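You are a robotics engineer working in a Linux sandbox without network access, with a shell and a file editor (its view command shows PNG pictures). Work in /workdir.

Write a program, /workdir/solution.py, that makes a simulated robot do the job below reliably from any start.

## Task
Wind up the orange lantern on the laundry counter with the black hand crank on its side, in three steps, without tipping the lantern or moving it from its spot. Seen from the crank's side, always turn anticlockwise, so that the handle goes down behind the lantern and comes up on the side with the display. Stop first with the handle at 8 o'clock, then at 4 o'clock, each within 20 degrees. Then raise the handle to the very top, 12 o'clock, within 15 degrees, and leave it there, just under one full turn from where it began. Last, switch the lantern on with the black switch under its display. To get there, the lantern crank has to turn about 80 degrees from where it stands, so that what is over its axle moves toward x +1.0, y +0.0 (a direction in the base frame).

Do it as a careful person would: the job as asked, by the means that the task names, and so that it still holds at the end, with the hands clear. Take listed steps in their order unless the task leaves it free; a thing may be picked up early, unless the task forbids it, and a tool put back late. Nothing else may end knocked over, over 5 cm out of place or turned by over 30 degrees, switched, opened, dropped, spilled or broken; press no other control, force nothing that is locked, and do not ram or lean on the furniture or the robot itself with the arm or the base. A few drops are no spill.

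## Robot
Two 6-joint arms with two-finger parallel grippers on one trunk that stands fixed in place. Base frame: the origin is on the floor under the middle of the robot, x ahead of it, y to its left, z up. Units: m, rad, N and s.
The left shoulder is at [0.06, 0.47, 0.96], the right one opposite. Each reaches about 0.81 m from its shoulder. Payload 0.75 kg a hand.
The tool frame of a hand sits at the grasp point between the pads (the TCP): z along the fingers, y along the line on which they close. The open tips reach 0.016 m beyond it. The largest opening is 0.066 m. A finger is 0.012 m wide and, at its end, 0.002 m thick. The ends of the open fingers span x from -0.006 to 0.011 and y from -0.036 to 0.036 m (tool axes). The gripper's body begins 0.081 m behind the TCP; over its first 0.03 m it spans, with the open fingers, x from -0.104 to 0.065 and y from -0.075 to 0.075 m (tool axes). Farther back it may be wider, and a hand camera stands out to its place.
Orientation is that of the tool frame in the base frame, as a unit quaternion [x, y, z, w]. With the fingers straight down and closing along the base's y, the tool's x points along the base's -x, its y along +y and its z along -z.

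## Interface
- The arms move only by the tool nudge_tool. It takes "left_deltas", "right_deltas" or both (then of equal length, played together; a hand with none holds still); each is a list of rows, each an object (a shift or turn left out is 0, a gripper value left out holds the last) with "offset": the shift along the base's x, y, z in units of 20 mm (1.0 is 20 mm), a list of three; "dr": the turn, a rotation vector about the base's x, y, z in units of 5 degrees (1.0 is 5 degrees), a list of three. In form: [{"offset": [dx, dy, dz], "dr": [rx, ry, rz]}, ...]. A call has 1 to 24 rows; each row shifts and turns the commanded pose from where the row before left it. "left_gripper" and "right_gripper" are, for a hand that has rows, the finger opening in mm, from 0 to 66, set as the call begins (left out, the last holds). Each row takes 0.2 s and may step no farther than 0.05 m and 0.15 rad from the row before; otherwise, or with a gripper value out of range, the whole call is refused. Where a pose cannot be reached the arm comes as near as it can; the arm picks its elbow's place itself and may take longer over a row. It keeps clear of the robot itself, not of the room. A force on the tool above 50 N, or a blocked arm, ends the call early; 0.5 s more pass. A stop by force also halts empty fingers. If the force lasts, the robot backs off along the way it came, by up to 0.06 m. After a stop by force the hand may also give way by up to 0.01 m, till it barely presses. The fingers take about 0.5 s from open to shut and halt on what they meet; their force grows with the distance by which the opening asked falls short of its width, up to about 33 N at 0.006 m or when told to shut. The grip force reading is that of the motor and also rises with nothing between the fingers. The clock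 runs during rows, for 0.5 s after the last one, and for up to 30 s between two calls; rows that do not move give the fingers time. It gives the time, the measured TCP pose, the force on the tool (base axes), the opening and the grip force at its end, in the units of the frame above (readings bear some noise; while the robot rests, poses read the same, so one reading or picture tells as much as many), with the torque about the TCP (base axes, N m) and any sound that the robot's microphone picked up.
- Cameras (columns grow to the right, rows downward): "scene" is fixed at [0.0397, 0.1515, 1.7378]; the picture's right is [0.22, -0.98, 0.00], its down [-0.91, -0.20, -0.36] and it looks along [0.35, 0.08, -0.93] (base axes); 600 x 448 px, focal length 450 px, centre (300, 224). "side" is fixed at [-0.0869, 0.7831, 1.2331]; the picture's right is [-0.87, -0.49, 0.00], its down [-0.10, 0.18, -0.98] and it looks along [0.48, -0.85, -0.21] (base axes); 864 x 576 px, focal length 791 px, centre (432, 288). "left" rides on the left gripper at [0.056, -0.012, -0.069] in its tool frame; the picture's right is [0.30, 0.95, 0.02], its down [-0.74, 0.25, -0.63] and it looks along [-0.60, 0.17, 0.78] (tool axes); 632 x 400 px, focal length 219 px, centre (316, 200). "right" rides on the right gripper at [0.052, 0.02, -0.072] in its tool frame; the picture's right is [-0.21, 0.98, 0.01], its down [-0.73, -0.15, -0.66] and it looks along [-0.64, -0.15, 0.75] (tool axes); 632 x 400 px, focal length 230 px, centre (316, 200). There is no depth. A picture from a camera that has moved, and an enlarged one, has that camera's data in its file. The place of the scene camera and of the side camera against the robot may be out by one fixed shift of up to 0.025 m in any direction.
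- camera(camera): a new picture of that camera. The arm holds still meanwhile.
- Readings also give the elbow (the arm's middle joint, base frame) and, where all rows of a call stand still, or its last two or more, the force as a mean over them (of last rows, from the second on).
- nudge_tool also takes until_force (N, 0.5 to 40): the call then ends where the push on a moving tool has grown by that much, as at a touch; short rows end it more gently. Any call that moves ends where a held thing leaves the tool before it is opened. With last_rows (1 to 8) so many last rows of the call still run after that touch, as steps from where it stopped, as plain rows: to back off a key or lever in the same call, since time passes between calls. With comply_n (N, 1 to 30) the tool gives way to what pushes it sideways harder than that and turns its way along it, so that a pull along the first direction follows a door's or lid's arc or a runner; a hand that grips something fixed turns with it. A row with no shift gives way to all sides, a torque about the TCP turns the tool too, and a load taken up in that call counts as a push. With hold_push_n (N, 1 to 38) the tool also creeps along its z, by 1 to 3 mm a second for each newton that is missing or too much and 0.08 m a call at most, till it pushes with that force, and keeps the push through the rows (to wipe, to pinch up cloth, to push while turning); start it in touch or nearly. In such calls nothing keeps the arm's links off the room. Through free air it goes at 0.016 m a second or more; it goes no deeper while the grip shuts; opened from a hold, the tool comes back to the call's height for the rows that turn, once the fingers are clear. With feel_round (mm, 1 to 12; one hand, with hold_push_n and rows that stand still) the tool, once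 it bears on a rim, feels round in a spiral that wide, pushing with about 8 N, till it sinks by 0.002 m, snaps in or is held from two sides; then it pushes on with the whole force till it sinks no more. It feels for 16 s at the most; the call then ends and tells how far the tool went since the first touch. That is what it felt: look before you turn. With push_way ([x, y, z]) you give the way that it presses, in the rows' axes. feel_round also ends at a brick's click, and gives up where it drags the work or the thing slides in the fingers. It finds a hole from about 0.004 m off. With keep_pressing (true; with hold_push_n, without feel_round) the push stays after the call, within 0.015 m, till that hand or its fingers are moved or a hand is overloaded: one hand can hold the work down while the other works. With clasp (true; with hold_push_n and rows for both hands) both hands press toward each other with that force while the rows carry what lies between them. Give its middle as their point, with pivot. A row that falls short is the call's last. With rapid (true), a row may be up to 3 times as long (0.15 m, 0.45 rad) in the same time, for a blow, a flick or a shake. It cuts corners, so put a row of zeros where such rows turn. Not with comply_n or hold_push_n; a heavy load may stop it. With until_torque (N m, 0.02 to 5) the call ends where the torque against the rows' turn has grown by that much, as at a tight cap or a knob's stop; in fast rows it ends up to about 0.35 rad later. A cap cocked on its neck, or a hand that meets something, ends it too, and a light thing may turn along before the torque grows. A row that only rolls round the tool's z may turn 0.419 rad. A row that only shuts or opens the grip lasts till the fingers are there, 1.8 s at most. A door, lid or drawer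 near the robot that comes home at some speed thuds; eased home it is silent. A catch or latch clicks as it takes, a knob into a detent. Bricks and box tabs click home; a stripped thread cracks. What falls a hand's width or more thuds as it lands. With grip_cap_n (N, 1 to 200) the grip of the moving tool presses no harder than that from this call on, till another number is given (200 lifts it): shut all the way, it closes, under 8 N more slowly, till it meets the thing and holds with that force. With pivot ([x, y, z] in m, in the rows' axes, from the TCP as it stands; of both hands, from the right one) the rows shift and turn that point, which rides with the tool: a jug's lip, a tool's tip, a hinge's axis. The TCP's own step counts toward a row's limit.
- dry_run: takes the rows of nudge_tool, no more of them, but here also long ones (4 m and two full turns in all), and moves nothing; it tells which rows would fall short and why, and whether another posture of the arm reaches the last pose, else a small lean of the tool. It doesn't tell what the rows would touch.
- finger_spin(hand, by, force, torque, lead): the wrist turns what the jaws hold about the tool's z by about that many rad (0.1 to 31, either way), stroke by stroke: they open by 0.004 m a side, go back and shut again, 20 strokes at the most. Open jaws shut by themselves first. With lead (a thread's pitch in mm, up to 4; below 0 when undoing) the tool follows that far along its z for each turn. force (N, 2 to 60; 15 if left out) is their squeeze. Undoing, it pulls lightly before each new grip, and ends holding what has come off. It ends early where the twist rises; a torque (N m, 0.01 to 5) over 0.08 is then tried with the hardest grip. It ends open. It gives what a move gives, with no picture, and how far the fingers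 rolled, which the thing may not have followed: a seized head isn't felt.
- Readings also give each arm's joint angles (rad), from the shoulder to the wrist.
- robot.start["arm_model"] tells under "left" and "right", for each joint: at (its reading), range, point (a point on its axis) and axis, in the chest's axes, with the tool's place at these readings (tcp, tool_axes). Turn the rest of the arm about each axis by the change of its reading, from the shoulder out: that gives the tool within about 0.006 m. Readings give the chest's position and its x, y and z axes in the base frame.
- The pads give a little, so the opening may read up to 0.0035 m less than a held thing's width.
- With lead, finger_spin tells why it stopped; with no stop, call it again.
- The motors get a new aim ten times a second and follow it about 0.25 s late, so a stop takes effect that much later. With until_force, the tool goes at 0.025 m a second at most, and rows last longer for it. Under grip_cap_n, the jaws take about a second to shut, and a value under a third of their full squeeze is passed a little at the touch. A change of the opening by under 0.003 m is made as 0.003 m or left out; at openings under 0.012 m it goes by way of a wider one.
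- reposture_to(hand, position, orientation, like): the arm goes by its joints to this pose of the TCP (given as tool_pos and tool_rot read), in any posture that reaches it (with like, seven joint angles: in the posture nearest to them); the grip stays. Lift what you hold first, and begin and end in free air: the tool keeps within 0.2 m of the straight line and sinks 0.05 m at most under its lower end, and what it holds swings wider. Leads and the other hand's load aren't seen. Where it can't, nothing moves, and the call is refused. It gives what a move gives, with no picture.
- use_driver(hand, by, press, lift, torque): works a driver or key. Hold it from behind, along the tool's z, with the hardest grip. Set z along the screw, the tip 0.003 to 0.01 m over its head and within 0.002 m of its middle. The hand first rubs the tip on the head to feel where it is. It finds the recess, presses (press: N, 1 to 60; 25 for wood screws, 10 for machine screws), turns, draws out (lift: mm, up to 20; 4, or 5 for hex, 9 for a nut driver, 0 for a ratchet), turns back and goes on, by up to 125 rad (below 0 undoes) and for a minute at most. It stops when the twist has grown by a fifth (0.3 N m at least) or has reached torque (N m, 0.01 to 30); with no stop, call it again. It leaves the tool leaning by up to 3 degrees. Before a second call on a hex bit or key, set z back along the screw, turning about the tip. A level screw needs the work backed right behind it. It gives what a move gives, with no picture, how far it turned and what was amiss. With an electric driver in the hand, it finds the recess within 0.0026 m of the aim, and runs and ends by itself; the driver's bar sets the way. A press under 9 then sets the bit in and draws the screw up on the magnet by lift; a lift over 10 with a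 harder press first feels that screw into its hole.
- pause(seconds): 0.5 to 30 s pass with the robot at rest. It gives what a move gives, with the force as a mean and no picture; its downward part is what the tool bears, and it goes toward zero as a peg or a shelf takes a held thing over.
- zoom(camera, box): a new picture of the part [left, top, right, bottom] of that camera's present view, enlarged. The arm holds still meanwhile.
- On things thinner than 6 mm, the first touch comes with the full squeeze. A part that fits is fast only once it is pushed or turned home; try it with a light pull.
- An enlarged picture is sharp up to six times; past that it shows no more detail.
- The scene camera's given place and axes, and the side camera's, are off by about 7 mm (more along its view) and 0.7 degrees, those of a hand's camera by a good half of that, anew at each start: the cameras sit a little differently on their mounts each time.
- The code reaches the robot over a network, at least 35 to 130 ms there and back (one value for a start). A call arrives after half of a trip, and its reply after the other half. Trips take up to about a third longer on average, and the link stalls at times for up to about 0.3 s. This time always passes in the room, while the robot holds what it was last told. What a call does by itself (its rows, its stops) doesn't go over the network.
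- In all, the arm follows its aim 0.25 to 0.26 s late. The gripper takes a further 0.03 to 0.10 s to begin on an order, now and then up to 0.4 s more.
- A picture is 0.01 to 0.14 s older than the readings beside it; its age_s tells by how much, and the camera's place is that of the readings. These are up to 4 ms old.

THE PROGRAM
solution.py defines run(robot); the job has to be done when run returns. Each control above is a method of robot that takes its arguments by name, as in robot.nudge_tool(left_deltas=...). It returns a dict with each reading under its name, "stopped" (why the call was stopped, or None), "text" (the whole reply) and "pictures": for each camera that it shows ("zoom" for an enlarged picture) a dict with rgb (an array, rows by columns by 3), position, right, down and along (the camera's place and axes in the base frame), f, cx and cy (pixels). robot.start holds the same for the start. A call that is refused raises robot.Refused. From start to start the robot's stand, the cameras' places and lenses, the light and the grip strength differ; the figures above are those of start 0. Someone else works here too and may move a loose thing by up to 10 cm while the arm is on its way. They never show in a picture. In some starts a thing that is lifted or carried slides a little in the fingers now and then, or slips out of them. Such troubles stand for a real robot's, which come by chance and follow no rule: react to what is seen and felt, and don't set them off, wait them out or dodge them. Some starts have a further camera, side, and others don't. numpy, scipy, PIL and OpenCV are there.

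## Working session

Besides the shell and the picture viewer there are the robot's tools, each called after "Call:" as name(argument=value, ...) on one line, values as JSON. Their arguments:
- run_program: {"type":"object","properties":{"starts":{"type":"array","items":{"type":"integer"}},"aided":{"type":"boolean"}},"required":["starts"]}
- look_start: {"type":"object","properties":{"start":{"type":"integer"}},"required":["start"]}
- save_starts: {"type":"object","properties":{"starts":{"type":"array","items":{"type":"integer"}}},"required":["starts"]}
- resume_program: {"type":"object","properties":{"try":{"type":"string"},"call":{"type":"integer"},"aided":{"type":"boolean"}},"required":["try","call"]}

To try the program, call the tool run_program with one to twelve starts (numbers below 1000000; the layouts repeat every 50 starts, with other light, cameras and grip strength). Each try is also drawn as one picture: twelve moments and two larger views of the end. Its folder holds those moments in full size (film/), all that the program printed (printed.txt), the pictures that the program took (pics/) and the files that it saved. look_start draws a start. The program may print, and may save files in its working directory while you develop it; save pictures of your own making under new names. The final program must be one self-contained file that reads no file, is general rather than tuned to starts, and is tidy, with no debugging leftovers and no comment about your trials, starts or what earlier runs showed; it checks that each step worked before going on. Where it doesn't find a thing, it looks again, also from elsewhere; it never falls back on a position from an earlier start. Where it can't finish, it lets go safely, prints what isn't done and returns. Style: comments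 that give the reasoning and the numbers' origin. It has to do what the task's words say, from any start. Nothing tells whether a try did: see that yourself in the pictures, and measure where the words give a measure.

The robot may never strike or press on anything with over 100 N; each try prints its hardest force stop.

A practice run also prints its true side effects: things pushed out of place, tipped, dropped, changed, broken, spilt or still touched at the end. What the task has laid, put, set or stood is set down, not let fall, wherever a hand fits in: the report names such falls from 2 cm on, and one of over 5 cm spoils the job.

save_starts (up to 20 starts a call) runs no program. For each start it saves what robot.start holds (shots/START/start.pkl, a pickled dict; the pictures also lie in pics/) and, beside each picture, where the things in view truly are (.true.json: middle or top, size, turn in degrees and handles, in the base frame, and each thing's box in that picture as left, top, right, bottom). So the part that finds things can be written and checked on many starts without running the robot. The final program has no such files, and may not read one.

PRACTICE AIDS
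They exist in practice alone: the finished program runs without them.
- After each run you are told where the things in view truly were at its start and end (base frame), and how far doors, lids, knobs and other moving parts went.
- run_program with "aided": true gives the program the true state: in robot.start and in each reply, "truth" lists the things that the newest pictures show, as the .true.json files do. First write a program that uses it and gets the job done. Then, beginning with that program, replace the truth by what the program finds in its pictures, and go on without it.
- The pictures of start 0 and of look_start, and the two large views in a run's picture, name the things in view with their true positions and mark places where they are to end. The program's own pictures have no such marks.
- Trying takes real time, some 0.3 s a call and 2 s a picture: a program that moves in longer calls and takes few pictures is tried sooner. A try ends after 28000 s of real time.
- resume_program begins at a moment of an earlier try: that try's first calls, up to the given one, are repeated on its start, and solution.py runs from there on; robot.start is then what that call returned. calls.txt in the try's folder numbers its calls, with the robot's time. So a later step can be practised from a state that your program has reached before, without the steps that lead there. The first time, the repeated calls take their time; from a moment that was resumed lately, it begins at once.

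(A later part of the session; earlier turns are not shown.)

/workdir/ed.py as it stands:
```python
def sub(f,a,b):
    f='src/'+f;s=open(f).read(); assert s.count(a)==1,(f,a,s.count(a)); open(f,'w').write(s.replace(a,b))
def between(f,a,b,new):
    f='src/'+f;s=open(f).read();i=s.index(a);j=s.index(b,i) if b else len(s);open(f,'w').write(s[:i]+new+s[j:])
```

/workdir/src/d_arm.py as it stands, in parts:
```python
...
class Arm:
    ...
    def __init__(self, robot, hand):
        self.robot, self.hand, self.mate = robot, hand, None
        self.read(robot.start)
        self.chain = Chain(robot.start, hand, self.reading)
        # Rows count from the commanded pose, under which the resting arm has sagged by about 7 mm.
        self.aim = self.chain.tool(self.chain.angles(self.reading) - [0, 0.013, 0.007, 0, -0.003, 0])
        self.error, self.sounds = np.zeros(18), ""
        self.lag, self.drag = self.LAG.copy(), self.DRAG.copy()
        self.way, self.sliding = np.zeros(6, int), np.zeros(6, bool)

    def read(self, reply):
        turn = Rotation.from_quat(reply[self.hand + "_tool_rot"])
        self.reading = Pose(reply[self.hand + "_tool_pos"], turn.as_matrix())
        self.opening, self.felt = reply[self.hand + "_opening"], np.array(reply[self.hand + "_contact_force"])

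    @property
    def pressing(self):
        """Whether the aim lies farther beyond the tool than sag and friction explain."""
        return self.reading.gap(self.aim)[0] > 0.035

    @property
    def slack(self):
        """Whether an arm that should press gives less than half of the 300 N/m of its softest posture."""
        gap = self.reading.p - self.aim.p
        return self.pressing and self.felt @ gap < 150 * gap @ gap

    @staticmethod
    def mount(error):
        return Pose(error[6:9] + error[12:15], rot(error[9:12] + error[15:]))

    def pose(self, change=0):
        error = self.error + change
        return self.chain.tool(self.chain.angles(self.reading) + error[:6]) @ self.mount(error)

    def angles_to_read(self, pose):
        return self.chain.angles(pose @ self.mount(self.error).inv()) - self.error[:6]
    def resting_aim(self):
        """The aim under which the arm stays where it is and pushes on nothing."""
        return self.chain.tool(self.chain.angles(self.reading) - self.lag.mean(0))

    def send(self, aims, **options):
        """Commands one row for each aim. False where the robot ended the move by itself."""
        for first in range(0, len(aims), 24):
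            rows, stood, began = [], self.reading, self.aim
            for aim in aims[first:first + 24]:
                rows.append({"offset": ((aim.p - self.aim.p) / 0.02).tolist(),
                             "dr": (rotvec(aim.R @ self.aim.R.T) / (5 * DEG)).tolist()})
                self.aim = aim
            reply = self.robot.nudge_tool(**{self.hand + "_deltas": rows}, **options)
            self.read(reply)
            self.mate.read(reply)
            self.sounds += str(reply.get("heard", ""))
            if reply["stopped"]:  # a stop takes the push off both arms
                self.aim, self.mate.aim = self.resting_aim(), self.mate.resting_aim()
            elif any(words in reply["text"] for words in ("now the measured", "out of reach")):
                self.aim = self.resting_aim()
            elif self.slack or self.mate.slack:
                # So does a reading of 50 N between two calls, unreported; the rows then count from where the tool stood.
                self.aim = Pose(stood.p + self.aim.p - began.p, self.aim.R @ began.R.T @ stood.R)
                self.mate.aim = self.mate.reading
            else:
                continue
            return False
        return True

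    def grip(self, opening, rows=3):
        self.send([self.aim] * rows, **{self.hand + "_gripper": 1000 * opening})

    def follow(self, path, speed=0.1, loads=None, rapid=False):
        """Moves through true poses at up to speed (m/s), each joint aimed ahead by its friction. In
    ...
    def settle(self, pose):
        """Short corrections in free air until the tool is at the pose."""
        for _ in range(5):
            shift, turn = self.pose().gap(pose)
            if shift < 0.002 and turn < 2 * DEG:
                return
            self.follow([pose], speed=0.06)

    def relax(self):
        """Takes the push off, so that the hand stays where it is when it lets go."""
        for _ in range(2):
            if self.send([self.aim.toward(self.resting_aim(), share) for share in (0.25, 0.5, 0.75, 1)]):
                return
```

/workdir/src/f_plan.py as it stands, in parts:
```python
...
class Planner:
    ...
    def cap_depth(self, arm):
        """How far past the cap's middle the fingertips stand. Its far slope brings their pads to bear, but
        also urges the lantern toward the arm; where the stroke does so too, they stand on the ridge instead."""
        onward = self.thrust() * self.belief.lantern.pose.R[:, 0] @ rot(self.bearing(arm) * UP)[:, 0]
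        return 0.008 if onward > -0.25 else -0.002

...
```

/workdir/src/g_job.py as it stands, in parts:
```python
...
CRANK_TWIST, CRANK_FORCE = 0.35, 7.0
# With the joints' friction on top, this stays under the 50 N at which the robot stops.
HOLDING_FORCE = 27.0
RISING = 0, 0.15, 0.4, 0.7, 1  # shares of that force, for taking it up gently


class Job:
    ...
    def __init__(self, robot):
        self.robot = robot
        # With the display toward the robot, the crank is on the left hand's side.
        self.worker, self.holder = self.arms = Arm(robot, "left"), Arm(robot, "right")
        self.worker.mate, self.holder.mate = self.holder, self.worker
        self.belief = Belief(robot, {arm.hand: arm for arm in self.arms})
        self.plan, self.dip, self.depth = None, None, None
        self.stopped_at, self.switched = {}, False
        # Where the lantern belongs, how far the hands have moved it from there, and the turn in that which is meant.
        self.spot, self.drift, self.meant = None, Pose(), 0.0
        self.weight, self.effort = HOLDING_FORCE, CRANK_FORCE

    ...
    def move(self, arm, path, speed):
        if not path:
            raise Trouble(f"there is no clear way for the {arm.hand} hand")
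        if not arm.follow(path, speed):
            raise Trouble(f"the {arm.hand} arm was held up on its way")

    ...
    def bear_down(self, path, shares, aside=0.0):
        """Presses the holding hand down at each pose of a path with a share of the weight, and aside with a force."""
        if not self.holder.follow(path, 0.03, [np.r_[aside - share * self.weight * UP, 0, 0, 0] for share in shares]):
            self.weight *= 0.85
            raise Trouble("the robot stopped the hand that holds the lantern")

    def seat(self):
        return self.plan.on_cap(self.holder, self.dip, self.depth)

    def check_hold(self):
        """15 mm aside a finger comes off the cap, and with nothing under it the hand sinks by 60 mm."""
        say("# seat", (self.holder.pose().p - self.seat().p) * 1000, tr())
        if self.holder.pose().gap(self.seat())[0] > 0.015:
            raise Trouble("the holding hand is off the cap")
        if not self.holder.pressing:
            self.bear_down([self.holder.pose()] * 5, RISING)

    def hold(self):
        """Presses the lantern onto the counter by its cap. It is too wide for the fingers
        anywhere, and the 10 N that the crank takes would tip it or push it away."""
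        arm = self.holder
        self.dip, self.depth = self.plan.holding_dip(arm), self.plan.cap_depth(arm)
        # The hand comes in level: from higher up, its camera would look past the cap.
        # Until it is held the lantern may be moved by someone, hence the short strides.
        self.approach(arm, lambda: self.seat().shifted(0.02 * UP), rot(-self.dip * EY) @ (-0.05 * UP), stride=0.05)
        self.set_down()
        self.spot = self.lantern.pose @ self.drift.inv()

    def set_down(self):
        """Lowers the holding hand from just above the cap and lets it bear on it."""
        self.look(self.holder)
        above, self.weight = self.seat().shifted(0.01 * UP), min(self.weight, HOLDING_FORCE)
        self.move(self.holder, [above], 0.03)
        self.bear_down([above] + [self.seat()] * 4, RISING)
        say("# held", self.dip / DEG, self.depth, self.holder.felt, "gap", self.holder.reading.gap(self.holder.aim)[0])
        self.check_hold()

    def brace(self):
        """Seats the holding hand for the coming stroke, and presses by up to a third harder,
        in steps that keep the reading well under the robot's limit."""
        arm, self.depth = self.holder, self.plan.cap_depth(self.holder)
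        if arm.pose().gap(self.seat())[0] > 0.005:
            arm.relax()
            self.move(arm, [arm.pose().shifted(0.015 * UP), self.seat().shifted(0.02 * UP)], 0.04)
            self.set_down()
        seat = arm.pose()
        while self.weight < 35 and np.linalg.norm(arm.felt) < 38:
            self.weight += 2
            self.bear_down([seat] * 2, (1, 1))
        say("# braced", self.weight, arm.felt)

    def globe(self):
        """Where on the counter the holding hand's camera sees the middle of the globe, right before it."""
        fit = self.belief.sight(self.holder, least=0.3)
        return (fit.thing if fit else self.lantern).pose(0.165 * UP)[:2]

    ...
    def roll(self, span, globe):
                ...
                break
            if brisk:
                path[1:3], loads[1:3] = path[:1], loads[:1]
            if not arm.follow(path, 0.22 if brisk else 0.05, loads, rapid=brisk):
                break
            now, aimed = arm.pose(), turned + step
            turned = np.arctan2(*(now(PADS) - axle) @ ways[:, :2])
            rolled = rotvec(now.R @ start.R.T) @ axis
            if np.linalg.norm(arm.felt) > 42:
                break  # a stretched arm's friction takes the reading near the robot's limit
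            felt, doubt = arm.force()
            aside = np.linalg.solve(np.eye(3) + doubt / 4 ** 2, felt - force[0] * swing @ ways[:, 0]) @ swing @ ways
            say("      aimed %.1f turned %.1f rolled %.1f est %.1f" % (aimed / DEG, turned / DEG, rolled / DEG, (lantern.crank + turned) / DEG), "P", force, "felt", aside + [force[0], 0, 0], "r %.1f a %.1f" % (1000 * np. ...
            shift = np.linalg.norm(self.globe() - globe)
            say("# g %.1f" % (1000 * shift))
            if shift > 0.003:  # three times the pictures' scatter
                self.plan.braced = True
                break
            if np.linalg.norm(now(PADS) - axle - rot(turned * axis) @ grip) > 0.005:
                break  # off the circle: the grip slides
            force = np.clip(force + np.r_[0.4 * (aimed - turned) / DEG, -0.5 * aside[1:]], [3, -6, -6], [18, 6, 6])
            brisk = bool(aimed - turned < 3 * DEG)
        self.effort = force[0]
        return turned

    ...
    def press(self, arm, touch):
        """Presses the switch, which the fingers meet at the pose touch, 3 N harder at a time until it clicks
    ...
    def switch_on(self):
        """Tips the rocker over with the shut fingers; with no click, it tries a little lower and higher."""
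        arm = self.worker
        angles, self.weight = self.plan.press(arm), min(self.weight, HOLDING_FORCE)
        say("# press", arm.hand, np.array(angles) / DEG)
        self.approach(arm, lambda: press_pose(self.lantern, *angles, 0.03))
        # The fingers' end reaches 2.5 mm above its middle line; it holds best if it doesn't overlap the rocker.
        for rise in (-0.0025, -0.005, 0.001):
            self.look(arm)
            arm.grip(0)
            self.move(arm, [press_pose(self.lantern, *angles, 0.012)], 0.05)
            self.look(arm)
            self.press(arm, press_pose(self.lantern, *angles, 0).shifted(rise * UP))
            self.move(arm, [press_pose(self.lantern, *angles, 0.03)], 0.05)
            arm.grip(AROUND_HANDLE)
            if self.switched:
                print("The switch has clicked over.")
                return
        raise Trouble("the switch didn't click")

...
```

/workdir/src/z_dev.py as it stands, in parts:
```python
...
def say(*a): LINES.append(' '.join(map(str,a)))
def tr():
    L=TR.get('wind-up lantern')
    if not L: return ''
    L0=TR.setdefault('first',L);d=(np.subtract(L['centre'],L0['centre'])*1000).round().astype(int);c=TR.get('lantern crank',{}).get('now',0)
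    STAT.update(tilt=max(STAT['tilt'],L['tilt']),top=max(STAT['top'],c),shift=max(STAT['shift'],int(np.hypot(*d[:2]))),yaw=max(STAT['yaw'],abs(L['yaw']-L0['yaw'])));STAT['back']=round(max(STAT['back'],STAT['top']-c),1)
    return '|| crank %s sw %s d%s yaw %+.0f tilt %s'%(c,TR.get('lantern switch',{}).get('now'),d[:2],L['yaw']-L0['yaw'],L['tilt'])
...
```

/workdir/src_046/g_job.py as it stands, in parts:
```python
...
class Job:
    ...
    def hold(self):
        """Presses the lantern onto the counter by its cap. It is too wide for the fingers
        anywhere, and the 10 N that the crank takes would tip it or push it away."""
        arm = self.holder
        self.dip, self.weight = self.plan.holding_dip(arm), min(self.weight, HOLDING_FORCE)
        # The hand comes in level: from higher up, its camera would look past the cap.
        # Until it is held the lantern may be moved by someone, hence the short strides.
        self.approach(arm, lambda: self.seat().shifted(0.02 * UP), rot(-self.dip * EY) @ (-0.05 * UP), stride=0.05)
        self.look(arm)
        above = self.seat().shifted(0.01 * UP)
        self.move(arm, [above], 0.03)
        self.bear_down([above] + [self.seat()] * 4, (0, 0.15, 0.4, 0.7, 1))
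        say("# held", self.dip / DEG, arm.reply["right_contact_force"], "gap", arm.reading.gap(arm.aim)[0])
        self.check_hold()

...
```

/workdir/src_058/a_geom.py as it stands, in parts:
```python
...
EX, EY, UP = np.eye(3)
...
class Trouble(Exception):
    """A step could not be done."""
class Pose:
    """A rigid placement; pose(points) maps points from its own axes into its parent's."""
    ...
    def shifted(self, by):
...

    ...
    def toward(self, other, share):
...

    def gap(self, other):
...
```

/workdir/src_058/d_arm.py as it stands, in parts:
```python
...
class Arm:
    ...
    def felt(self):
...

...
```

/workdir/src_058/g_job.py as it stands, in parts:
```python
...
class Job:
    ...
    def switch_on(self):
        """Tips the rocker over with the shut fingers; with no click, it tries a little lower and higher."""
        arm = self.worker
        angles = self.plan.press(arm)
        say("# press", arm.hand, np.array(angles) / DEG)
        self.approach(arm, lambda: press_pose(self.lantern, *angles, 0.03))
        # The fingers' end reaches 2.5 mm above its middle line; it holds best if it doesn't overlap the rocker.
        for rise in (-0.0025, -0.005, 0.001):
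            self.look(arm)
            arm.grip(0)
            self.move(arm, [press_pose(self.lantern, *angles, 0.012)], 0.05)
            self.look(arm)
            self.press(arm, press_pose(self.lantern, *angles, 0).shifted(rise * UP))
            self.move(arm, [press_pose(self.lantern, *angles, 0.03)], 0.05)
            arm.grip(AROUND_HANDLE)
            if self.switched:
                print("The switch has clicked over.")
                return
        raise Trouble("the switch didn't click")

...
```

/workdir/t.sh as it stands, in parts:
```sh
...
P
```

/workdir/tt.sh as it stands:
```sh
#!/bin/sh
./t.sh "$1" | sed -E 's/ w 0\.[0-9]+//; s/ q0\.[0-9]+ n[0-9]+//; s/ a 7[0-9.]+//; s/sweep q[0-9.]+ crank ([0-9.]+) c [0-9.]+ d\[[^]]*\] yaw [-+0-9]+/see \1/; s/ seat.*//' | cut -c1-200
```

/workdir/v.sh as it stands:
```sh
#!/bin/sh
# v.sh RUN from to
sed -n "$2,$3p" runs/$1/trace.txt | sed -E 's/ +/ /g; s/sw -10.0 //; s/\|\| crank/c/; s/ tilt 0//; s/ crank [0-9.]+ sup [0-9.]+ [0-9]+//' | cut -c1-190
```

```bash
cd /workdir && for r in 3 9 102 7; do echo == $r; grep -n "# braced\|# held\|# press " runs/059_start$r/trace.txt | cut -c1-60 | tr '\n' ';'; echo; grep -n " H4[2-9]" runs/059_start$r/trace.txt | awk -F: '{printf "%s ",$1}'; echo; done; ./tt.sh 059_start3 | tail -22 | cut -c1-150
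```

```text
== 3
18:# held 18.0 0.008 [ 6.5 12.7 35.4] gap 0.0812620120142217;42:# braced 27.0 [ 8.2  9.4 36.4];82:# held 18.0 -0.002 [ 4.9  8.3 34.4] gap 0.081485766979090;85:# braced 29.0 [ 7.1 11.9 39.1];113:# braced 29.0 [ 7.8 10.8 39.6];146:# braced 29.0 [ 5.5 10.  38.1];186:# held 18.0 0.008 [ 7.9  7.4 32.7] gap 0.081241933410967;189:# braced 29.0 [ 6.8 11.2 37.7];238:# press left [ 0. 15.  0.];
87 89 90 101 105 112 120 132 250 251 252 254 
== 9
20:# held 22.0 0.008 [10.7 13.1 36.3] gap 0.0724117597226526;57:# braced 27.0 [ 9.9 10.2 36.6];93:# held 22.0 -0.002 [-2.2 -1.3 28.8] gap 0.071178435692099;97:# braced 31.0 [ 4.8  7.7 40.3];129:# braced 31.0 [ 5.1  5.4 40.9];147:# braced 31.0 [ 4.   4.1 37.8];173:# braced 35.0 [ 7.7  7.8 43.6];204:# held 22.0 0.008 [ 4.2  3.4 32.7] gap 0.072031081442665;210:# braced 35.0 [-1.3  1.1 37.3];235:# braced 35.0 [-0.6  2.5 38.7];263:# braced 35.0 [ 1.3  1.5 38.2];292:# press left [  0.  15. -15.];
24 99 101 103 115 124 172 175 178 179 183 187 191 192 198 
== 102
20:# held 18.0 0.008 [ 4.1  5.3 31.2] gap 0.0817772879016506;71:# held 18.0 -0.002 [-0.4 -3.  28.7] gap 0.083029290197002;75:# braced 31.0 [ 5.8 13.4 38.4];98:# braced 31.0 [ 5.1 12.4 38.5];122:# braced 31.0 [ 5.3 12.  38.7];146:# braced 31.0 [ 6.  11.9 38.1];181:# held 18.0 0.008 [10.6 15.5 38. ] gap 0.085360668394282;183:# braced 27.0 [10.6 15.5 38. ];211:# braced 27.0 [ 8.5 15.5 38. ];244:# braced 27.0 [ 7.1 14.1 38.2];269:# press left [-50.  15. -30.];
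77 79 81 91 100 112 180 185 188 189 197 201 206 213 215 217 230 
== 7
18:# held 18.0 0.008 [ 7.6  9.5 35.1] gap 0.0830006834672574;59:# held 18.0 -0.002 [ 3.4  1.7 28.9] gap 0.082234847372072;62:# braced 29.0 [ 8.5 12.4 41. ];80:# braced 29.0 [ 9.  12.1 40.5];104:# braced 29.0 [ 8.3 10.6 38.7];128:# braced 29.0 [ 7.8 10.8 38.6];152:# braced 29.0 [ 7.1 10.1 38.5];183:# held 18.0 0.008 [-0.2  1.6 29.5] gap 0.082626159788410;189:# braced 35.0 [-5.  -3.9 31.2];222:# braced 35.0 [ 2.3  1.9 33.9];259:# press left [-50.  15. -30.];
61 64 67 68 72 73 79 82 85 86 109 110 114 118 133 138 157 
 7.8 t 8.5 ro 8.8 P [9.3 0. 0. ] felt [ 7.9 0.3 -0.2] r 44.4 c 182.6 d[ 1 -1] yaw +0 g 2.3
 26.6 t 27.2 ro 28.2 P [ 9. -0.2 0.1] felt [ 8.2 -4.4 0.7] r 45.1 c 201.3 d[ 1 -1] yaw +0 g 2.2
 44.9 t 45.7 ro 47.3 P [ 8.8 2. -0.3] felt [ 7.5 -3.7 0.2] r 45.9 c 220.4 d[ 1 -1] yaw +0 g 2.3
 62.6 t 59.6 ro 65.6 P [ 8.5 3.8 -0.3] felt [ 8.6 -3.5 -1.5] r 46.7 c 235.3 d[ 1 -1] yaw +0 g 2.2
 62.6 t 61.7 ro 69.7 P [9.7 5.6 0.4] felt [ 7.6 -2.6 -1.5] r 46.9 c 237.4 d[ 1 -1] yaw +0 g 2.2  see 236.7  slid [ 3. -2.7] -0.1 
# stop 236.74901579520215 c 237.5 d[ 1 -1] yaw +0
# held 18.0 0.008 [ 7.9 7.4 32.7] gap 0.08124193341096755 
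# braced 29.0 [ 6.8 11.2 37.7]
STROKE 42/2:120 e-0 True
 7.5 t 8.5 ro 8.2 P [8.5 0. 0. ] felt [ 9.5 -4.7 -1.9] r 45.6 c 245.3 d[-1 1] yaw +0 g 2.0
 27.0 t 26.2 ro 27.3 P [8.1 2.4 1. ] felt [10.3 -0.8 1.3] r 45.7 c 263.5 d[-1 1] yaw +0 g 2.1
 44.9 t 44.2 ro 46.6 P [8.5 2.8 0.3] felt [10.1 -0.9 -1.1] r 45.6 c 282.3 d[-1 1] yaw +0 g 2.0
 63.2 t 62.2 ro 66.1 P [8.8 3.3 0.9] felt [10.5 0.3 -1.5] r 45.2 c 301.0 d[-1 1] yaw +0 g 1.9
 81.5 t 80.6 ro 86.4 P [9.2 3.1 1.6] felt [12.3 0.3 2.6] r 44.7 c 319.9 d[-1 1] yaw +0 g 1.7
 100.3 t 99.5 ro 106.5 P [9.5 3. 0.3] felt [10.1 2.5 -0.2] r 44.0 c 338.8 d[-1 1] yaw +0 g 1.6
 109.8 t 106.6 ro 117.8 P [9.8 1.7 0.4] felt [10. 1.6 0.4] r 41.8 c 341.4 d[ 2 -1] yaw +0 g 1.3
 113.3 t 112.9 ro 125.3 P [11. 0.9 0.2] felt [8. 0.6 1.8] r 41.9 c 347.8 d[ 2 -1] yaw +0 g 1.3
 120.0 t 118.8 ro 132.5 P [11.2 0.6 -0.7] felt [7.8 0.9 0.2] r 41.7 c 352.8 d[ 2 -1] yaw +0 g 1.4  see 352.5  slid [ 3.5 -2.9] -0.8 
# stop 352.45724564150015 c 352.8 d[ 2 -1] yaw +0
# press left [ 0. 15. 0.]
NOTE None {'heard': 'click'}
# pressed 6 [-53.5 0.9 54.3] c 352.8 sw 10.0 d[ 2 -1] yaw +0  sweep q0.71 crank 353.0 c 352.8 sw 10.0 d[ 1 -2] yaw +0
```

```bash
cd /workdir && cat > e1.py <<'E'
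from ed import *
f='d_arm.py'
between(f,'''    @property
    def pressing''','''    @staticmethod
    def mount''','''    @property
    def slack(self):
        """Whether a hand that is aimed far under what it presses down on reads no more than its friction."""
        return self.pressing and self.reading.gap(self.aim)[0] > 0.04 and self.felt[2] < 8

''')
sub(f,'''        self.error, self.sounds = np.zeros(18), ""''','''        self.error, self.sounds, self.pressing = np.zeros(18), "", False''')
between(f,'''            if reply["stopped"]:''','    def grip(','''            # A stop takes the push off both arms. So does a reading of 50 N between two
            # calls, which isn't reported; the rows have then counted from where the tool stood.
            if reply["stopped"] or self.slack or self.mate.slack:
                counted = Pose(stood.p + self.aim.p - began.p, self.aim.R @ began.R.T @ stood.R)
                self.aim, self.mate.aim = self.resting_aim() if reply["stopped"] else counted, self.mate.reading
                self.pressing = self.mate.pressing = False
                return False
            if any(words in reply["text"] for words in ("now the measured", "out of reach")):
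                self.aim, self.pressing = self.resting_aim(), False
                return False
        return True

''')
sub(f,'''        for _ in range(2):
            if self.send([self.aim.toward(self.resting''','''        self.pressing = False
        for _ in range(2):
            if self.send([self.aim.toward(self.resting''')
f='g_job.py'
sub(f,'''        if not self.holder.follow(path, 0.03, [np.r_[aside''','''        self.holder.pressing = True
        if not self.holder.follow(path, 0.03, [np.r_[aside''')
sub(f,"self.weight, self.effort = HOLDING_FORCE, CRANK_FORCE","self.weight, self.firmness, self.effort = HOLDING_FORCE, 1.0, CRANK_FORCE")
sub(f,"above, self.weight = self.seat().shifted(0.01 * UP), min(self.weight, HOLDING_FORCE)","above = self.seat().shifted(0.01 * UP)")
sub(f,"angles, self.weight = self.plan.press(arm), min(self.weight, HOLDING_FORCE)","angles = self.plan.press(arm)")
between(f,'    def check_hold','    def hold(self','''    @property
    def seated(self):
        """15 mm aside a finger comes off the cap, and with nothing under it the hand sinks by 60 mm."""
        return self.dip is not None and self.holder.pose().gap(self.seat())[0] < 0.015

    def check_hold(self):
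        say("# seat", (self.holder.pose().p - self.seat().p) * 1000, tr())
        if not self.seated:
            raise Trouble("the holding hand is off the cap")
        if not self.holder.pressing:
            self.bear_down([self.holder.pose()] * 5, RISING)

''')
between(f,'    def brace','    def globe','''    def lift_off(self):
        """Raises the holding hand straight off the cap, so that it can't drag the lantern along."""
        self.holder.relax()
        self.holder.settle(self.holder.pose().shifted(0.015 * UP))

    def brace(self):
        """Seats the holding hand for the coming stroke, and presses as firmly as has proved necessary."""
        arm, self.depth = self.holder, self.plan.cap_depth(self.holder)
        if arm.pose().gap(self.seat())[0] > 0.005:
            self.lift_off()
            self.move(arm, [self.seat().shifted(0.02 * UP)], 0.04)
            self.set_down()
        self.bear_down([arm.pose()] * 2, [self.firmness] * 2)
        say("# braced", self.firmness, arm.felt)

''')
sub(f,'''                self.plan.braced = True
''','''                self.plan.braced = True
                if np.linalg.norm(self.holder.felt) < SAFE_READING:
                    self.firmness = min(self.firmness + 0.12, 1.25)
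''')
sub(f,"if np.linalg.norm(arm.felt) > 42:\n                break  # a stretched arm's friction takes the reading near the robot's limit","if np.linalg.norm(arm.felt) > SAFE_READING:\n                break  # in a stretched arm, most of that is friction")
sub(f,'''# With the joints' friction on top, this stays under the 50 N at which the robot stops.
HOLDING_FORCE = 27.0
RISING = 0, 0.15, 0.4, 0.7, 1  # shares of that force, for taking it up gently
''','''# The robot stops at a reading of 50 N, and the joints' friction adds up to 15 N to what the holding hand gives.
HOLDING_FORCE, SAFE_READING = 27.0, 42.0
RISING = 0, 0.15, 0.4, 0.7, 1  # shares of the holding force, for taking it up gently
''')
sub(f,'''                    arm.relax()
                    if arm.opening''','''                    if arm is self.holder and self.seated:
                        self.lift_off()
                    arm.relax()
                    if arm.opening''')
E
python e1.py && ./mk.sh
```

```text
unused member Fit support
```

Call:
run_program(starts=[63,13,3,9], aided=true)

```text
start 63: the program ran to its end; ended at 570 s after 394 calls; force stops 0; side effects: none; picture: runs/060_start63/film.png
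truly, at the start (base frame, m): lantern crank middle [0.546, -0.074, 0.987], turned to 40.0 degrees (shut 0.0, open 360.0); lantern switch middle [0.454, -0.057, 0.925], turned to -10.0 degrees (shut -10.0, open 10.0); wind-up lantern middle [0.485, -0.095, 0.991], turned -141.0 degrees; canvas shoe middle [0.421, -0.443, 0.917], turned -8.0 degrees; shoe dryer button middle [0.519, -0.49, 0.9], slid to -0.0 (shut 0.0, open 0.003); hand towel middle [0.583, 0.37, 0.942], its own corners [[0.41, 0.362, 0.824], [0.732, 0.345, 0.814], [0.746, 0.36, 0.846], [0.433, 0.407, 0.825]], 12% lying open
truly, at the end (base frame, m): lantern crank middle [0.543, -0.068, 0.994], turned to 353.0 degrees (shut 0.0, open 360.0); lantern switch middle [0.468, -0.071, 0.926], turned to 10.0 degrees (shut -10.0, open 10.0); wind-up lantern middle [0.499, -0.109, 0.991], turned -141.0 degrees; canvas shoe middle [0.421, -0.443, 0.917], turned -8.0 degrees; tea towel middle [0.711, 0.274, 1.194], its own corners [[0.567, 0.284, 1.091], [0.838, 0.246, 1.1], [0.85, 0.275, 1.093], [0.58, 0.302, 1.102]], 12% lying open; shoe dryer button middle [0.519, -0.49, 0.9], slid to -0.0 (shut 0.0, open 0.003); hand towel middle [0.583, 0.37, 0.942], its own corners [[0.41, 0.362, 0.824], [0.732, 0.345, 0.814], [0.746, 0.36, 0.846], [0.433, 0.407, 0.825]], 12% lying open
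truly, parts that move: lantern crank turns from 0 (shut) to 360 (open) degrees: 40 at the start, 40 to 353 on the way, 353 at the end; lantern switch turns from -10 (shut) to 10 (open) degrees: -10 at the start, -10 to 10 on the way, 10 at the end; shoe dryer button slides from 0 (shut) to 3 (open) mm: -0 at the start, -0 to -0 on the way, -0 at the end; sewing drawer slides from 0 (shut) to 390 (open) mm: 0 at the start, 0 to 0 on the way, 0 at the end
The handle rests -2 degrees from 8 o'clock.
The handle rests +1 degrees from 4 o'clock.
The handle rests -7 degrees from 12 o'clock.
The switch has clicked over.
{'tilt': 0, 'back': 0.1, 'top': 353.0, 'shift': 20, 'yaw': 20.0, 't': 570.2, 'L': 47, 'R': 41} || crank 353.0 sw 10.0 d[ 14 -14] yaw +0 tilt 0 [] ['pressed 9 [-53.6  -5.3  54. ] ']

start 13: the program ran to its end; ended at 408 s after 268 calls; force stops 0; side effects: none; picture: runs/060_start13/film.png
truly, at the start (base frame, m): lantern crank middle [0.546, -0.074, 0.987], turned to 40.0 degrees (shut 0.0, open 360.0); lantern switch middle [0.454, -0.057, 0.925], turned to -10.0 degrees (shut -10.0, open 10.0); wind-up lantern middle [0.485, -0.095, 0.991], turned -141.0 degrees; canvas shoe middle [0.421, -0.443, 0.917], turned -8.0 degrees; shoe dryer button middle [0.519, -0.49, 0.9], slid to -0.0 (shut 0.0, open 0.003); hand towel middle [0.583, 0.37, 0.942], its own corners [[0.41, 0.362, 0.824], [0.732, 0.345, 0.814], [0.746, 0.36, 0.846], [0.433, 0.407, 0.825]], 12% lying open
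truly, at the end (base frame, m): lantern crank middle [0.529, -0.058, 0.994], turned to 356.3 degrees (shut 0.0, open 360.0); lantern switch middle [0.452, -0.062, 0.926], turned to 10.0 degrees (shut -10.0, open 10.0); wind-up lantern middle [0.484, -0.099, 0.991], turned -139.0 degrees; canvas shoe middle [0.421, -0.443, 0.917], turned -8.0 degrees; shoe dryer button middle [0.519, -0.49, 0.9], slid to -0.0 (shut 0.0, open 0.003); tea towel middle [0.711, 0.274, 1.194], its own corners [[0.567, 0.284, 1.091], [0.838, 0.246, 1.1], [0.85, 0.275, 1.093], [0.58, 0.302, 1.102]], 12% lying open; hand towel middle [0.583, 0.37, 0.942], its own corners [[0.41, 0.362, 0.824], [0.732, 0.345, 0.814], [0.746, 0.36, 0.846], [0.433, 0.407, 0.825]], 12% lying open
truly, parts that move: lantern crank turns from 0 (shut) to 360 (open) degrees: 40 at the start, 40 to 356.4 on the way, 356.3 at the end; lantern switch turns from -10 (shut) to 10 (open) degrees: -10 at the start, -10 to 10 on the way, 10 at the end; shoe dryer button slides from 0 (shut) to 3 (open) mm: -0 at the start, -0 to -0 on the way, -0 at the end; sewing drawer slides from 0 (shut) to 390 (open) mm: 0 at the start, 0 to 0 on the way, 0 at the end
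The handle rests -0 degrees from 8 o'clock.
The handle rests +3 degrees from 4 o'clock.
The handle rests -3 degrees from 12 o'clock.
The switch has clicked over.
{'tilt': 0, 'back': 2.8, 'top': 356.4, 'shift': 8, 'yaw': 17.0, 't': 407.8, 'L': 32, 'R': 38} || crank 356.3 sw 10.0 d[-1 -4] yaw +2 tilt 0 [] ['pressed 12 [-51.2  -0.9  58.2]']

start 3: the program ran to its end; ended at 297 s after 190 calls; force stops 0; side effects: none; picture: runs/060_start3/film.png
truly, at the start (base frame, m): lantern crank middle [0.478, 0.138, 0.984], turned to 40.0 degrees (shut 0.0, open 360.0); lantern switch middle [0.406, 0.079, 0.923], turned to -10.0 degrees (shut -10.0, open 10.0); wind-up lantern middle [0.455, 0.078, 0.989], turned -91.0 degrees; canvas shoe middle [0.448, -0.257, 0.915], turned 0.0 degrees; hand towel middle [0.49, 0.571, 0.939], its own corners [[0.32, 0.538, 0.822], [0.641, 0.568, 0.811], [0.652, 0.584, 0.843], [0.336, 0.586, 0.823]], 12% lying open; tea towel middle [0.63, 0.495, 1.192], its own corners [[0.487, 0.484, 1.089], [0.76, 0.486, 1.098], [0.768, 0.516, 1.09], [0.496, 0.504, 1.1]], 12% lying open; shoe dryer button middle [0.552, -0.289, 0.898], slid to -0.0 (shut 0.0, open 0.003)
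truly, at the end (base frame, m): lantern crank middle [0.444, 0.143, 0.992], turned to 355.3 degrees (shut 0.0, open 360.0); lantern switch middle [0.398, 0.082, 0.923], turned to 10.0 degrees (shut -10.0, open 10.0); wind-up lantern middle [0.447, 0.083, 0.989], turned -90.0 degrees; canvas shoe middle [0.448, -0.257, 0.915], turned 0.0 degrees; tea towel middle [0.63, 0.495, 1.192], its own corners [[0.487, 0.484, 1.089], [0.76, 0.486, 1.098], [0.768, 0.516, 1.09], [0.496, 0.504, 1.1]], 12% lying open; shoe dryer button middle [0.552, -0.289, 0.898], slid to -0.0 (shut 0.0, open 0.003); hand towel middle [0.49, 0.571, 0.939], its own corners [[0.32, 0.538, 0.822], [0.641, 0.568, 0.811], [0.652, 0.584, 0.843], [0.336, 0.586, 0.823]], 12% lying open
truly, parts that move: lantern crank turns from 0 (shut) to 360 (open) degrees: 40 at the start, 40 to 355.3 on the way, 355.3 at the end; lantern switch turns from -10 (shut) to 10 (open) degrees: -10 at the start, -10 to 10 on the way, 10 at the end; shoe dryer button slides from 0 (shut) to 3 (open) mm: -0 at the start, -0 to -0 on the way, -0 at the end; sewing drawer slides from 0 (shut) to 390 (open) mm: 0 at the start, 0 to 0 on the way, 0 at the end
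The handle rests -4 degrees from 8 o'clock.
The handle rests -1 degrees from 4 o'clock.
The handle rests -4 degrees from 12 o'clock.
The switch has clicked over.
{'tilt': 0, 'back': 0.1, 'top': 355.3, 'shift': 11, 'yaw': 2.0, 't': 297.1, 'L': 31, 'R': 44} || crank 355.3 sw 10.0 d[-8  5] yaw +1 tilt 0 [] ['pressed 3 [-53.2   0.3  55.3] ']

start 9: the program ran to its end; ended at 368 s after 231 calls; force stops 0; side effects: none; picture: runs/060_start9/film.png
truly, at the start (base frame, m): lantern crank middle [0.525, 0.051, 0.982], turned to 40.0 degrees (shut 0.0, open 360.0); lantern switch middle [0.455, -0.011, 0.921], turned to -10.0 degrees (shut -10.0, open 10.0); wind-up lantern middle [0.504, -0.01, 0.987], turned -89.0 degrees; canvas shoe middle [0.471, -0.35, 0.913], turned -3.0 degrees; hand towel middle [0.557, 0.474, 0.938], its own corners [[0.385, 0.451, 0.82], [0.707, 0.463, 0.809], [0.719, 0.479, 0.841], [0.403, 0.497, 0.821]], 12% lying open; shoe dryer button middle [0.573, -0.388, 0.896], slid to -0.0 (shut 0.0, open 0.003)
truly, at the end (base frame, m): lantern crank middle [0.49, 0.057, 0.99], turned to 352.5 degrees (shut 0.0, open 360.0); lantern switch middle [0.448, -0.006, 0.921], turned to 10.0 degrees (shut -10.0, open 10.0); wind-up lantern middle [0.497, -0.004, 0.987], turned -88.0 degrees; canvas shoe middle [0.471, -0.35, 0.913], turned -3.0 degrees; shoe dryer button middle [0.573, -0.388, 0.896], slid to -0.0 (shut 0.0, open 0.003); tea towel middle [0.693, 0.391, 1.19], its own corners [[0.549, 0.387, 1.087], [0.822, 0.375, 1.096], [0.831, 0.404, 1.089], [0.559, 0.407, 1.098]], 12% lying open
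truly, parts that move: lantern crank turns from 0 (shut) to 360 (open) degrees: 40 at the start, 40 to 352.5 on the way, 352.5 at the end; lantern switch turns from -10 (shut) to 10 (open) degrees: -10 at the start, -10 to 10 on the way, 10 at the end; shoe dryer button slides from 0 (shut) to 3 (open) mm: -0 at the start, -0 to -0 on the way, -0 at the end; sewing drawer slides from 0 (shut) to 390 (open) mm: 0 at the start, 0 to 0 on the way, 0 at the end
The handle rests -1 degrees from 8 o'clock.
The handle rests +2 degrees from 4 o'clock.
The handle rests -7 degrees from 12 o'clock.
The switch has clicked over.
{'tilt': 0, 'back': 0.1, 'top': 352.5, 'shift': 13, 'yaw': 2.0, 't': 367.6, 'L': 33, 'R': 42} || crank 352.5 sw 10.0 d[-7  6] yaw +1 tilt 0 [] ['pressed 3 [-54.8  -0.   53.6] ']
```

```bash
cd /workdir && cp -r src src_060 && ./tt.sh 060_start63 | grep -v "braced" | sed -E 's/ felt \[[^]]*\]//; s/P \[([0-9.]+)[^]]*\]/P \1/' | tr '\n' '|' | sed 's/|STROKE/\nS/g; s/|#/\n#/g' | cut -c1-260; grep braced runs/060_start63/trace.txt | awk '{printf "%s ",$3}'
```

```text
  see 41.2
# held 24.0 0.008 [ 0.8 -1.3 31.7] gap 0.06230666473425745 
# turned 4.44750813251107 c 40.0 d[-1 0] yaw +4
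# turned 11.198960448172384 c 40.0 d[0 0] yaw +11
# turned 17.645077675447954 c 40.0 d[ 0 -1] yaw +17
S 62/102:19 e11 False| 6.5 t 6.6 ro 6.8 P 7. r 45.9 c 46.4 d[ 0 -1] yaw +17 g 0.4| 19.4 t 17.8 ro 20.5 P [ 6.9 -0.6 0.6] r 46.0 c 56.8 d[ 1 -1] yaw +17 g 0.6  see 57.0  slid [1. 0.6] 17.8 
S 58/98:16 e8 True| 7.9 t 8.0 ro 8.4 P 7.3 r 45.0 c 64.1 d[ 1 -1] yaw +17 g 0.3| 15.8 t 14.4 ro 16.7 P [ 7.2 -0.7 1.1] r 45.3 c 70.4 d[ 1 -1] yaw +17 g 0.3  see 71.6  slid [2.3 0.4] 18.4 
S 62/94:12 e3 True| 6.1 t 0.5 ro 6.3 P 7.4 r 45.6 c 70.7 d[ 1 -1] yaw +17 g 0.1| 6.3 t 1.3 ro 12.5 P [ 9.6 -0.1 -0.2] r 45.4 c 71.5 d[ 1 -1] yaw +17 g 0.2| 6.7 t 1.9 ro 17.9 P 11.6 r 44.8 c 72.4 d[ 1 -1] yaw +17 g 0.3  see 73.1  slid [2.4 0.1] 17.9 
S 54/94:12 e3 True| 5.9 t 1.6 ro 6.2 P 13.5 r 45.4 c 73.7 d[ 1 -1] yaw +17 g 0.2| 6.7 t 5.7 ro 12.0 P 15.2 r 45.2 c 78.0 d[ 1 -1] yaw +17 g 0.1| 11.7 t 11.7 ro 18.7 P 15.7 r 45.0 c 84.3 d[ 1 -1] yaw +17 g 0.2  see 85.0  slid [3.5 0.8] 18.5 
S 54/70:12 e4 False| 5.8 t 4.7 ro 6.1 P 11.3 r 45.6 c 88.9 d[1 0] yaw +17 g 0.2| 11.7 t 12.6 ro 14.2 P 11.8 r 45.6 c 96.8 d[1 0] yaw +17 g 0.1  see 97.4  slid [3.4 0.8] 18.1 
S 58/66:11 e3 True| 5.6 t 4.1 ro 6.1 P 9.2 r 44.8 c 100.9 d[1 0] yaw +18 g 0.6| 11.3 t 11.3 ro 14.1 P [ 9.8 2.5 -0.6] r 44.9 c 108.1 d[1 0] yaw +18 g 0.4  see 109.2  slid [2.6 1.1] 18.3 
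S 54/66:11 e3 True| 5.4 t 3.9 ro 5.9 P 8.4 r 43.8 c 111.6 d[1 1] yaw +18 g 0.7| 10.8 t 9.2 ro 13.4 P [ 9. 2.6 -1. ] r 44.1 c 116.5 d[1 1] yaw +18 g 0.6  see 117.6  slid [2.4 1.6] 18.6 
# stop 117.56563775240419 c 116.8 d[1 1] yaw +18
S 54/66:15 e1 True| 7.7 t 6.9 ro 8.6 P 8.3 r 44.3 c 122.7 d[1 1] yaw +19 g 0.6| 15.3 t 15.3 ro 18.1 P [ 8.6 2.1 -1.1] r 44.7 c 130.7 d[1 1] yaw +19 g 0.6  see 131.9  slid [1.7 2. ] 19.1 
# held 24.0 -0.002 [ 3.8 4.2 33.3] gap 0.0625679036263205 
S 58/66:22 e1 True| 7.2 t 6.9 ro 7.8 P 7.8 r 43.0 c 136.6 d[1 2] yaw +19 g 0.8| 21.6 t 20.9 ro 23.9 P [ 7.9 0. -0.5] r 42.4 c 148.0 d[0 3] yaw +19 g 2.1  see 148.6  slid [-0.1 1.5] 20.3 
S 58/62:23 e4 True| 7.6 t 7.9 ro 9.3 P 7.6 r 44.5 c 155.3 d[0 3] yaw +19 g 0.3| 22.8 t 22.9 ro 26.3 P [ 7.5 -0.4 -1.2] r 44.6 c 170.0 d[0 3] yaw +19 g 0.5  see 170.4  slid [-0.8 1.8] 20.3 
S 46/58:23 e3 True| 7.7 t 7.4 ro 8.9 P 7.2 r 44.8 c 177.2 d[0 3] yaw +19 g 0.3| 23.2 t 21.8 ro 26.2 P [ 7.4 -0.8 -0.9] r 44.9 c 191.7 d[0 3] yaw +20 g 0.5  see 190.4  slid [-0.8 1.5] 21.2 
S 50/54:25 e4 True| 6.2 t 5.8 ro 6.9 P 7.5 r 44.8 c 197.8 d[-1 3] yaw +20 g 1.0| 24.8 t 22.8 ro 27.8 P [ 7.6 -0.6 -0.5] r 45.6 c 214.1 d[-1 4] yaw +20 g 2.0| 24.8 t 24.0 ro 30.8 P [ 8.4 -0.4 -1. ] r 45.8 c 215.5 d[-1 4] yaw +20 g 1.9  see 215.3  slid [-2.4 1.7
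# held 24.0 0.008 [ 7.2 8.5 36.4] gap 0.06287736787561216 
S 58/50:25 e11 True| 6.2 t 5.8 ro 6.8 P 7.9 r 45.0 c 221.0 d[-1 5] yaw +20 g 0.5| 24.7 t 21.2 ro 27.3 P [ 8. -0.6 -1.4] r 45.3 c 236.6 d[-1 5] yaw +20 g 0.6| 24.7 t 24.8 ro 31.7 P [ 9.4 -0.7 -1.7] r 45.3 c 240.5 d[-2 5] yaw +20 g 0.5  see 240.8  slid [-3.2 2.3
# stop 240.80494313228192 c 240.7 d[-2 5] yaw +20
S 58/54:29 e10 True| 7.3 t 7.0 ro 7.7 P 8.2 r 46.0 c 247.1 d[-2 5] yaw +20 g 1.0| 18.0 t 14.7 ro 20.0 P [ 8.3 0.6 -0.4] r 45.9 c 255.8 d[-2 5] yaw +20 g 1.0| 21.9 t 21.6 ro 28.0 P [ 9.6 1.1 -1.4] r 45.6 c 262.9 d[-2 5] yaw +20 g 0.9| 29.0 t 28.4 ro 36.0 P [ 9.
S 54/54:29 e7 True| 7.2 t 5.3 ro 8.0 P 8.5 r 45.7 c 275.6 d[-2 5] yaw +20 g 0.1| 17.0 t 15.4 ro 20.6 P [ 9.3 1.2 -0.1] r 45.2 c 286.0 d[-2 5] yaw +20 g 0.2| 28.8 t 28.6 ro 34.3 P [ 9.9 1. -0.7] r 45.0 c 299.0 d[-2 5] yaw +20 g 0.2  see 299.9  slid [-3.5 2.3] 2
S 54/46:19 e7 True| 6.3 t 0.2 ro 7.0 P 8.5 r 43.8 c 299.4 d[-2 5] yaw +19 g 0.5| 6.5 t 5.4 ro 12.9 P 10.9 r 44.4 c 304.8 d[-2 5] yaw +20 g 0.3  see 318.3  slid [-3.5 2.4] 20.5 
S 54/50:19 e7 True| 6.5 t 1.8 ro 7.0 P 9.2 r 42.2 c 317.9 d[-1 4] yaw +19 g 1.1| 7.7 t 3.7 ro 13.2 P 11.1 r 42.1 c 319.8 d[-1 4] yaw +19 g 0.9  see 325.6  slid [-2.6 2.5] 20.3 
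S 54/46:16 e7 True| 7.8 t 5.7 ro 8.2 P 12.7 r 42.7 c 327.1 d[1 3] yaw +19 g 2.8  see 332.9  slid [1.4 2.9] 19.8 
S 58/54:12 e10 True| 6.0 t 4.7 ro 6.2 P 13.5 r 43.3 c 332.7 d[ 4 -1] yaw +18 g 3.2  see 333.1  slid [3.3 2.9] 19.7 
S 54/46:12 e8 True  see 335.4  slid [3.8 2.9] 19.7 
S 50/58:22 e4 True| 7.2 t 6.4 ro 7.3 P 13.5 r 43.5 c 338.5 d[ 5 -2] yaw +18 g 2.0  see 344.1  slid [10.5 3.5] 18.4 
S 58/58:13 e10 True| 6.4 t 5.9 ro 6.8 P 13.8 r 43.1 c 343.8 d[11 -9] yaw +17 g 3.5  see 344.1  slid [13.9 3.8] 17.8 
S 58/58:13 e10 True| 6.5 t 6.3 ro 6.5 P 13.8 r 43.0 c 346.8 d[12 -9] yaw +17 g 1.8  see 349.6  slid [17.8 4.4] 17.1 
S 58/54:7 e10 True  see 353.1  slid [19.8 4.6] 16.8 
# stop 353.14712990921333 c 353.0 d[ 15 -13] yaw +16
# press left [ 0. 20. 0.]|NOTE None {'heard': 'click'}
# pressed 9 [-53.6 -5.3 54. ] c 353.0 sw 10.0 d[ 15 -13] yaw +16
# turned 8.360948267995528 c 353.0 sw 10.0 d[ 15 -14] yaw +8
# turned 0.7746297107182027 c 353.0 sw 10.0 d[ 14 -14] yaw +0  sweep q0.74 crank 353.1 c 353.0 sw 10.0 d[ 14 -14] yaw +0|
1.0 1.0 1.0 1.0 1.0 1.0 1.0 1.0 1.0 1.0 1.0 1.0 1.0 1.0 1.0 1.0 1.12 1.12 1.12 1.2400000000000002 1.2400000000000002 
```

```bash
cd /workdir && n=$(grep -n "STROKE 54/46:19" runs/060_start63/trace.txt | cut -d: -f1); ./v.sh 060_start63 $n $((n+112)) | grep -v "pic\|sweep\|seat\|braced\|^# g\| r [0-9] err" | sed -E "s/ w 0\.[0-9]+//; s/\{'left_gripper': ([0-9]+)[.0]*\}/G\1/; s/(err \[[^]]*\]) \[[^]]*\]/\1/" | cut -c1-120
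```

```text
STROKE 54/46:19 e7 True
367.8 l 7 err [-2. -1.7 -1.2] F [ 18 -13 -2] H31 c 299.3 d[-2 5] yaw +20
369.6 l 2 err [-0.5 -0.6 0.4] F [ 18 -13 -2] H31 c 299.3 d[-2 5] yaw +20
371.9 l 4 G0 err [-0.9 -0.4 -0.7] F [ 17 -12 -1] H30 c 299.3 d[-2 5] yaw +20
373.1 l 3 err [-1.3 0.6 -4.8] F [-28 21 -3] H31 c 299.4 d[-2 5] yaw +19
 aimed 6.3 turned 0.2 rolled 7.0 est 300.2 P [8.5 0. 0. ] felt [ 7.5 -7.1 -1. ] r 43.8 a 75.1
374.9 l 3 err [ 0.1 -0.1 -1.2] F [-24 16 -15] H32 c 304.8 d[-2 5] yaw +20
 aimed 6.5 turned 5.4 rolled 12.9 est 305.3 P [10.9 3.6 0.5] felt [13.3 2.5 1.4] r 44.4 a 75.2
376.8 l 2 err [ 0.6 -0.2 -1. ] F [-35 25 -18] H32 c 317.6 d[-1 5] yaw +19
378.1 l 4 err [ 0.3 -0.1 -1.1] F [12 -7 9] H28 c 317.6 d[-1 5] yaw +20
379.5 l 3 G40 err [ 1.2 0.2 -1.4] F [-3 2 -2] H32 c 317.6 d[-1 5] yaw +20
# slid [-3.5 2.4] 20.5
STROKE 54/50:19 e7 True
386.6 l 8 err [ 1.1 0.5 -0.2] F [ 19 -13 -2] H30 c 317.6 d[-2 5] yaw +20
389.8 l 4 G0 err [ 0.3 0.5 -1.2] F [ 17 -13 0] H31 c 317.8 d[-1 5] yaw +19
391.2 l 4 err [-1.5 0.5 -3.7] F [-30 22 -2] H34 c 317.9 d[-1 4] yaw +19
 aimed 6.5 turned 1.8 rolled 7.0 est 320.0 P [9.2 0. 0. ] felt [10.1 -6.9 -0.9] r 42.2 a 76.2
393.1 l 3 err [-1. 0.5 -3.6] F [-29 20 -8] H35 c 319.8 d[-1 4] yaw +19
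 aimed 7.7 turned 3.7 rolled 13.2 est 321.8 P [11.1 3.4 0.5] felt [11.8 -1.4 0.2] r 42.1 a 76.4
395.0 l 3 err [-0.3 0.2 -3. ] F [-35 24 -17] H33 c 325.2 d[-1 4] yaw +19
396.4 l 4 err [-0.6 0.3 -3.3] F [-18 12 -7] H34 c 325.3 d[-1 4] yaw +19
397.8 l 3 G40 err [-1.3 -0.3 -2.7] F [-15 10 -6] H34 c 325.3 d[-1 4] yaw +19
# slid [-2.6 2.5] 20.3
STROKE 54/46:16 e7 True
404.5 l 7 err [-0.8 -0.7 -0.7] F [ 19 -14 0] H34 c 325.3 d[-1 4] yaw +19
407.7 l 4 G0 err [-0.8 -0.5 -1.2] F [ 4 -6 0] H34 c 325.4 d[-1 4] yaw +19
409.1 l 4 err [-0.8 0.1 -2.3] F [-33 24 -4] H34 c 327.1 d[1 3] yaw +19
 aimed 7.8 turned 5.7 rolled 8.2 est 331.3 P [12.7 0. 0. ] felt [12.5 -5.2 -0.3] r 42.7 a 74.7
410.7 l 2 err [ 0. -1.2 -3.4] F [-37 26 -8] H31 c 332.5 d[2 1] yaw +19
412.1 l 4 err [-0.2 -1.2 -3.6] F [-2 3 2] H30 c 332.6 d[2 1] yaw +19
413.5 l 3 G40 err [ 0.6 -0.7 -4.8] F [ 2 -1 -1] H30 c 332.6 d[2 1] yaw +19
# slid [1.4 2.9] 19.8
STROKE 58/54:12 e10 True
420.3 l 7 err [-0.1 0.1 -0.5] F [ 19 -13 -3] H31 c 332.6 d[2 1] yaw +19
423.6 l 4 G0 err [-0.1 0.3 -0.3] F [ 13 -10 0] H34 c 332.6 d[2 1] yaw +19
425.1 l 4 err [-0.4 -0. -2. ] F [-30 20 -2] H33 c 332.7 d[ 4 -1] yaw +18
 aimed 6.0 turned 4.7 rolled 6.2 est 337.5 P [13.5 0. 0. ] felt [12.5 -4.8 1.6] r 43.3 a 76.0
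427.2 l 4 err [-1.7 0.1 -2.7] F [-1 3 0] H31 c 332.8 d[ 3 -1] yaw +19
428.6 l 3 G40 err [-1.8 0. -2.7] F [-3 3 -2] H32 c 332.8 d[ 3 -1] yaw +19
# slid [3.3 2.9] 19.7
STROKE 54/46:12 e8 True
434.5 l 3 err [ 0.2 -0.1 -1.7] F [-19 12 -1] H34 c 332.8 d[ 3 -1] yaw +19
438.1 l 4 G0 err [ 0.2 -0. -1.7] F [-20 14 1] H34 c 332.8 d[ 3 -1] yaw +19
439.4 l 4 err [-0.4 0.2 -0.9] F [-35 26 -7] H34 c 335.2 d[ 4 -1] yaw +19
440.8 l 4 err [-1.1 0.6 -1.5] F [0 3 0] H35 c 335.2 d[ 4 -1] yaw +19
442.2 l 3 G40 err [-1.1 0.5 -1.4] F [-2 2 -2] H34 c 335.2 d[ 4 -1] yaw +19
# slid [3.8 2.9] 19.7
STROKE 50/58:22 e4 True
449.0 l 8 err [-0.2 -0.2 -0.6] F [ 3 -3 5] H34 c 335.2 d[ 4 -1] yaw +19
452.2 l 4 G0 err [-0.4 -0.1 -0.8] F [0 0 4] H35 c 335.2 d[ 4 -1] yaw +19
453.7 l 5 err [-0.4 -0.1 -1.1] F [-32 22 -5] H35 c 338.5 d[ 5 -2] yaw +18
 aimed 7.2 turned 6.4 rolled 7.3 est 341.7 P [13.5 0. 0. ] felt [14.7 -0.8 -0.6] r 43.5 a 75.4
455.4 l 2 err [-0.6 -1.5 -3.5] F [-37 23 -5] H33 c 343.6 d[ 9 -6] yaw +18
456.9 l 4 err [-0.4 -1.3 -3.6] F [ 17 -11 6] H35 c 343.8 d[ 9 -6] yaw +17
458.3 l 3 G40 err [-0. -1.8 -3. ] F [ 18 -13 5] H35 c 343.8 d[ 9 -6] yaw +18
# slid [10.5 3.5] 18.4
STROKE 58/58:13 e10 True
```

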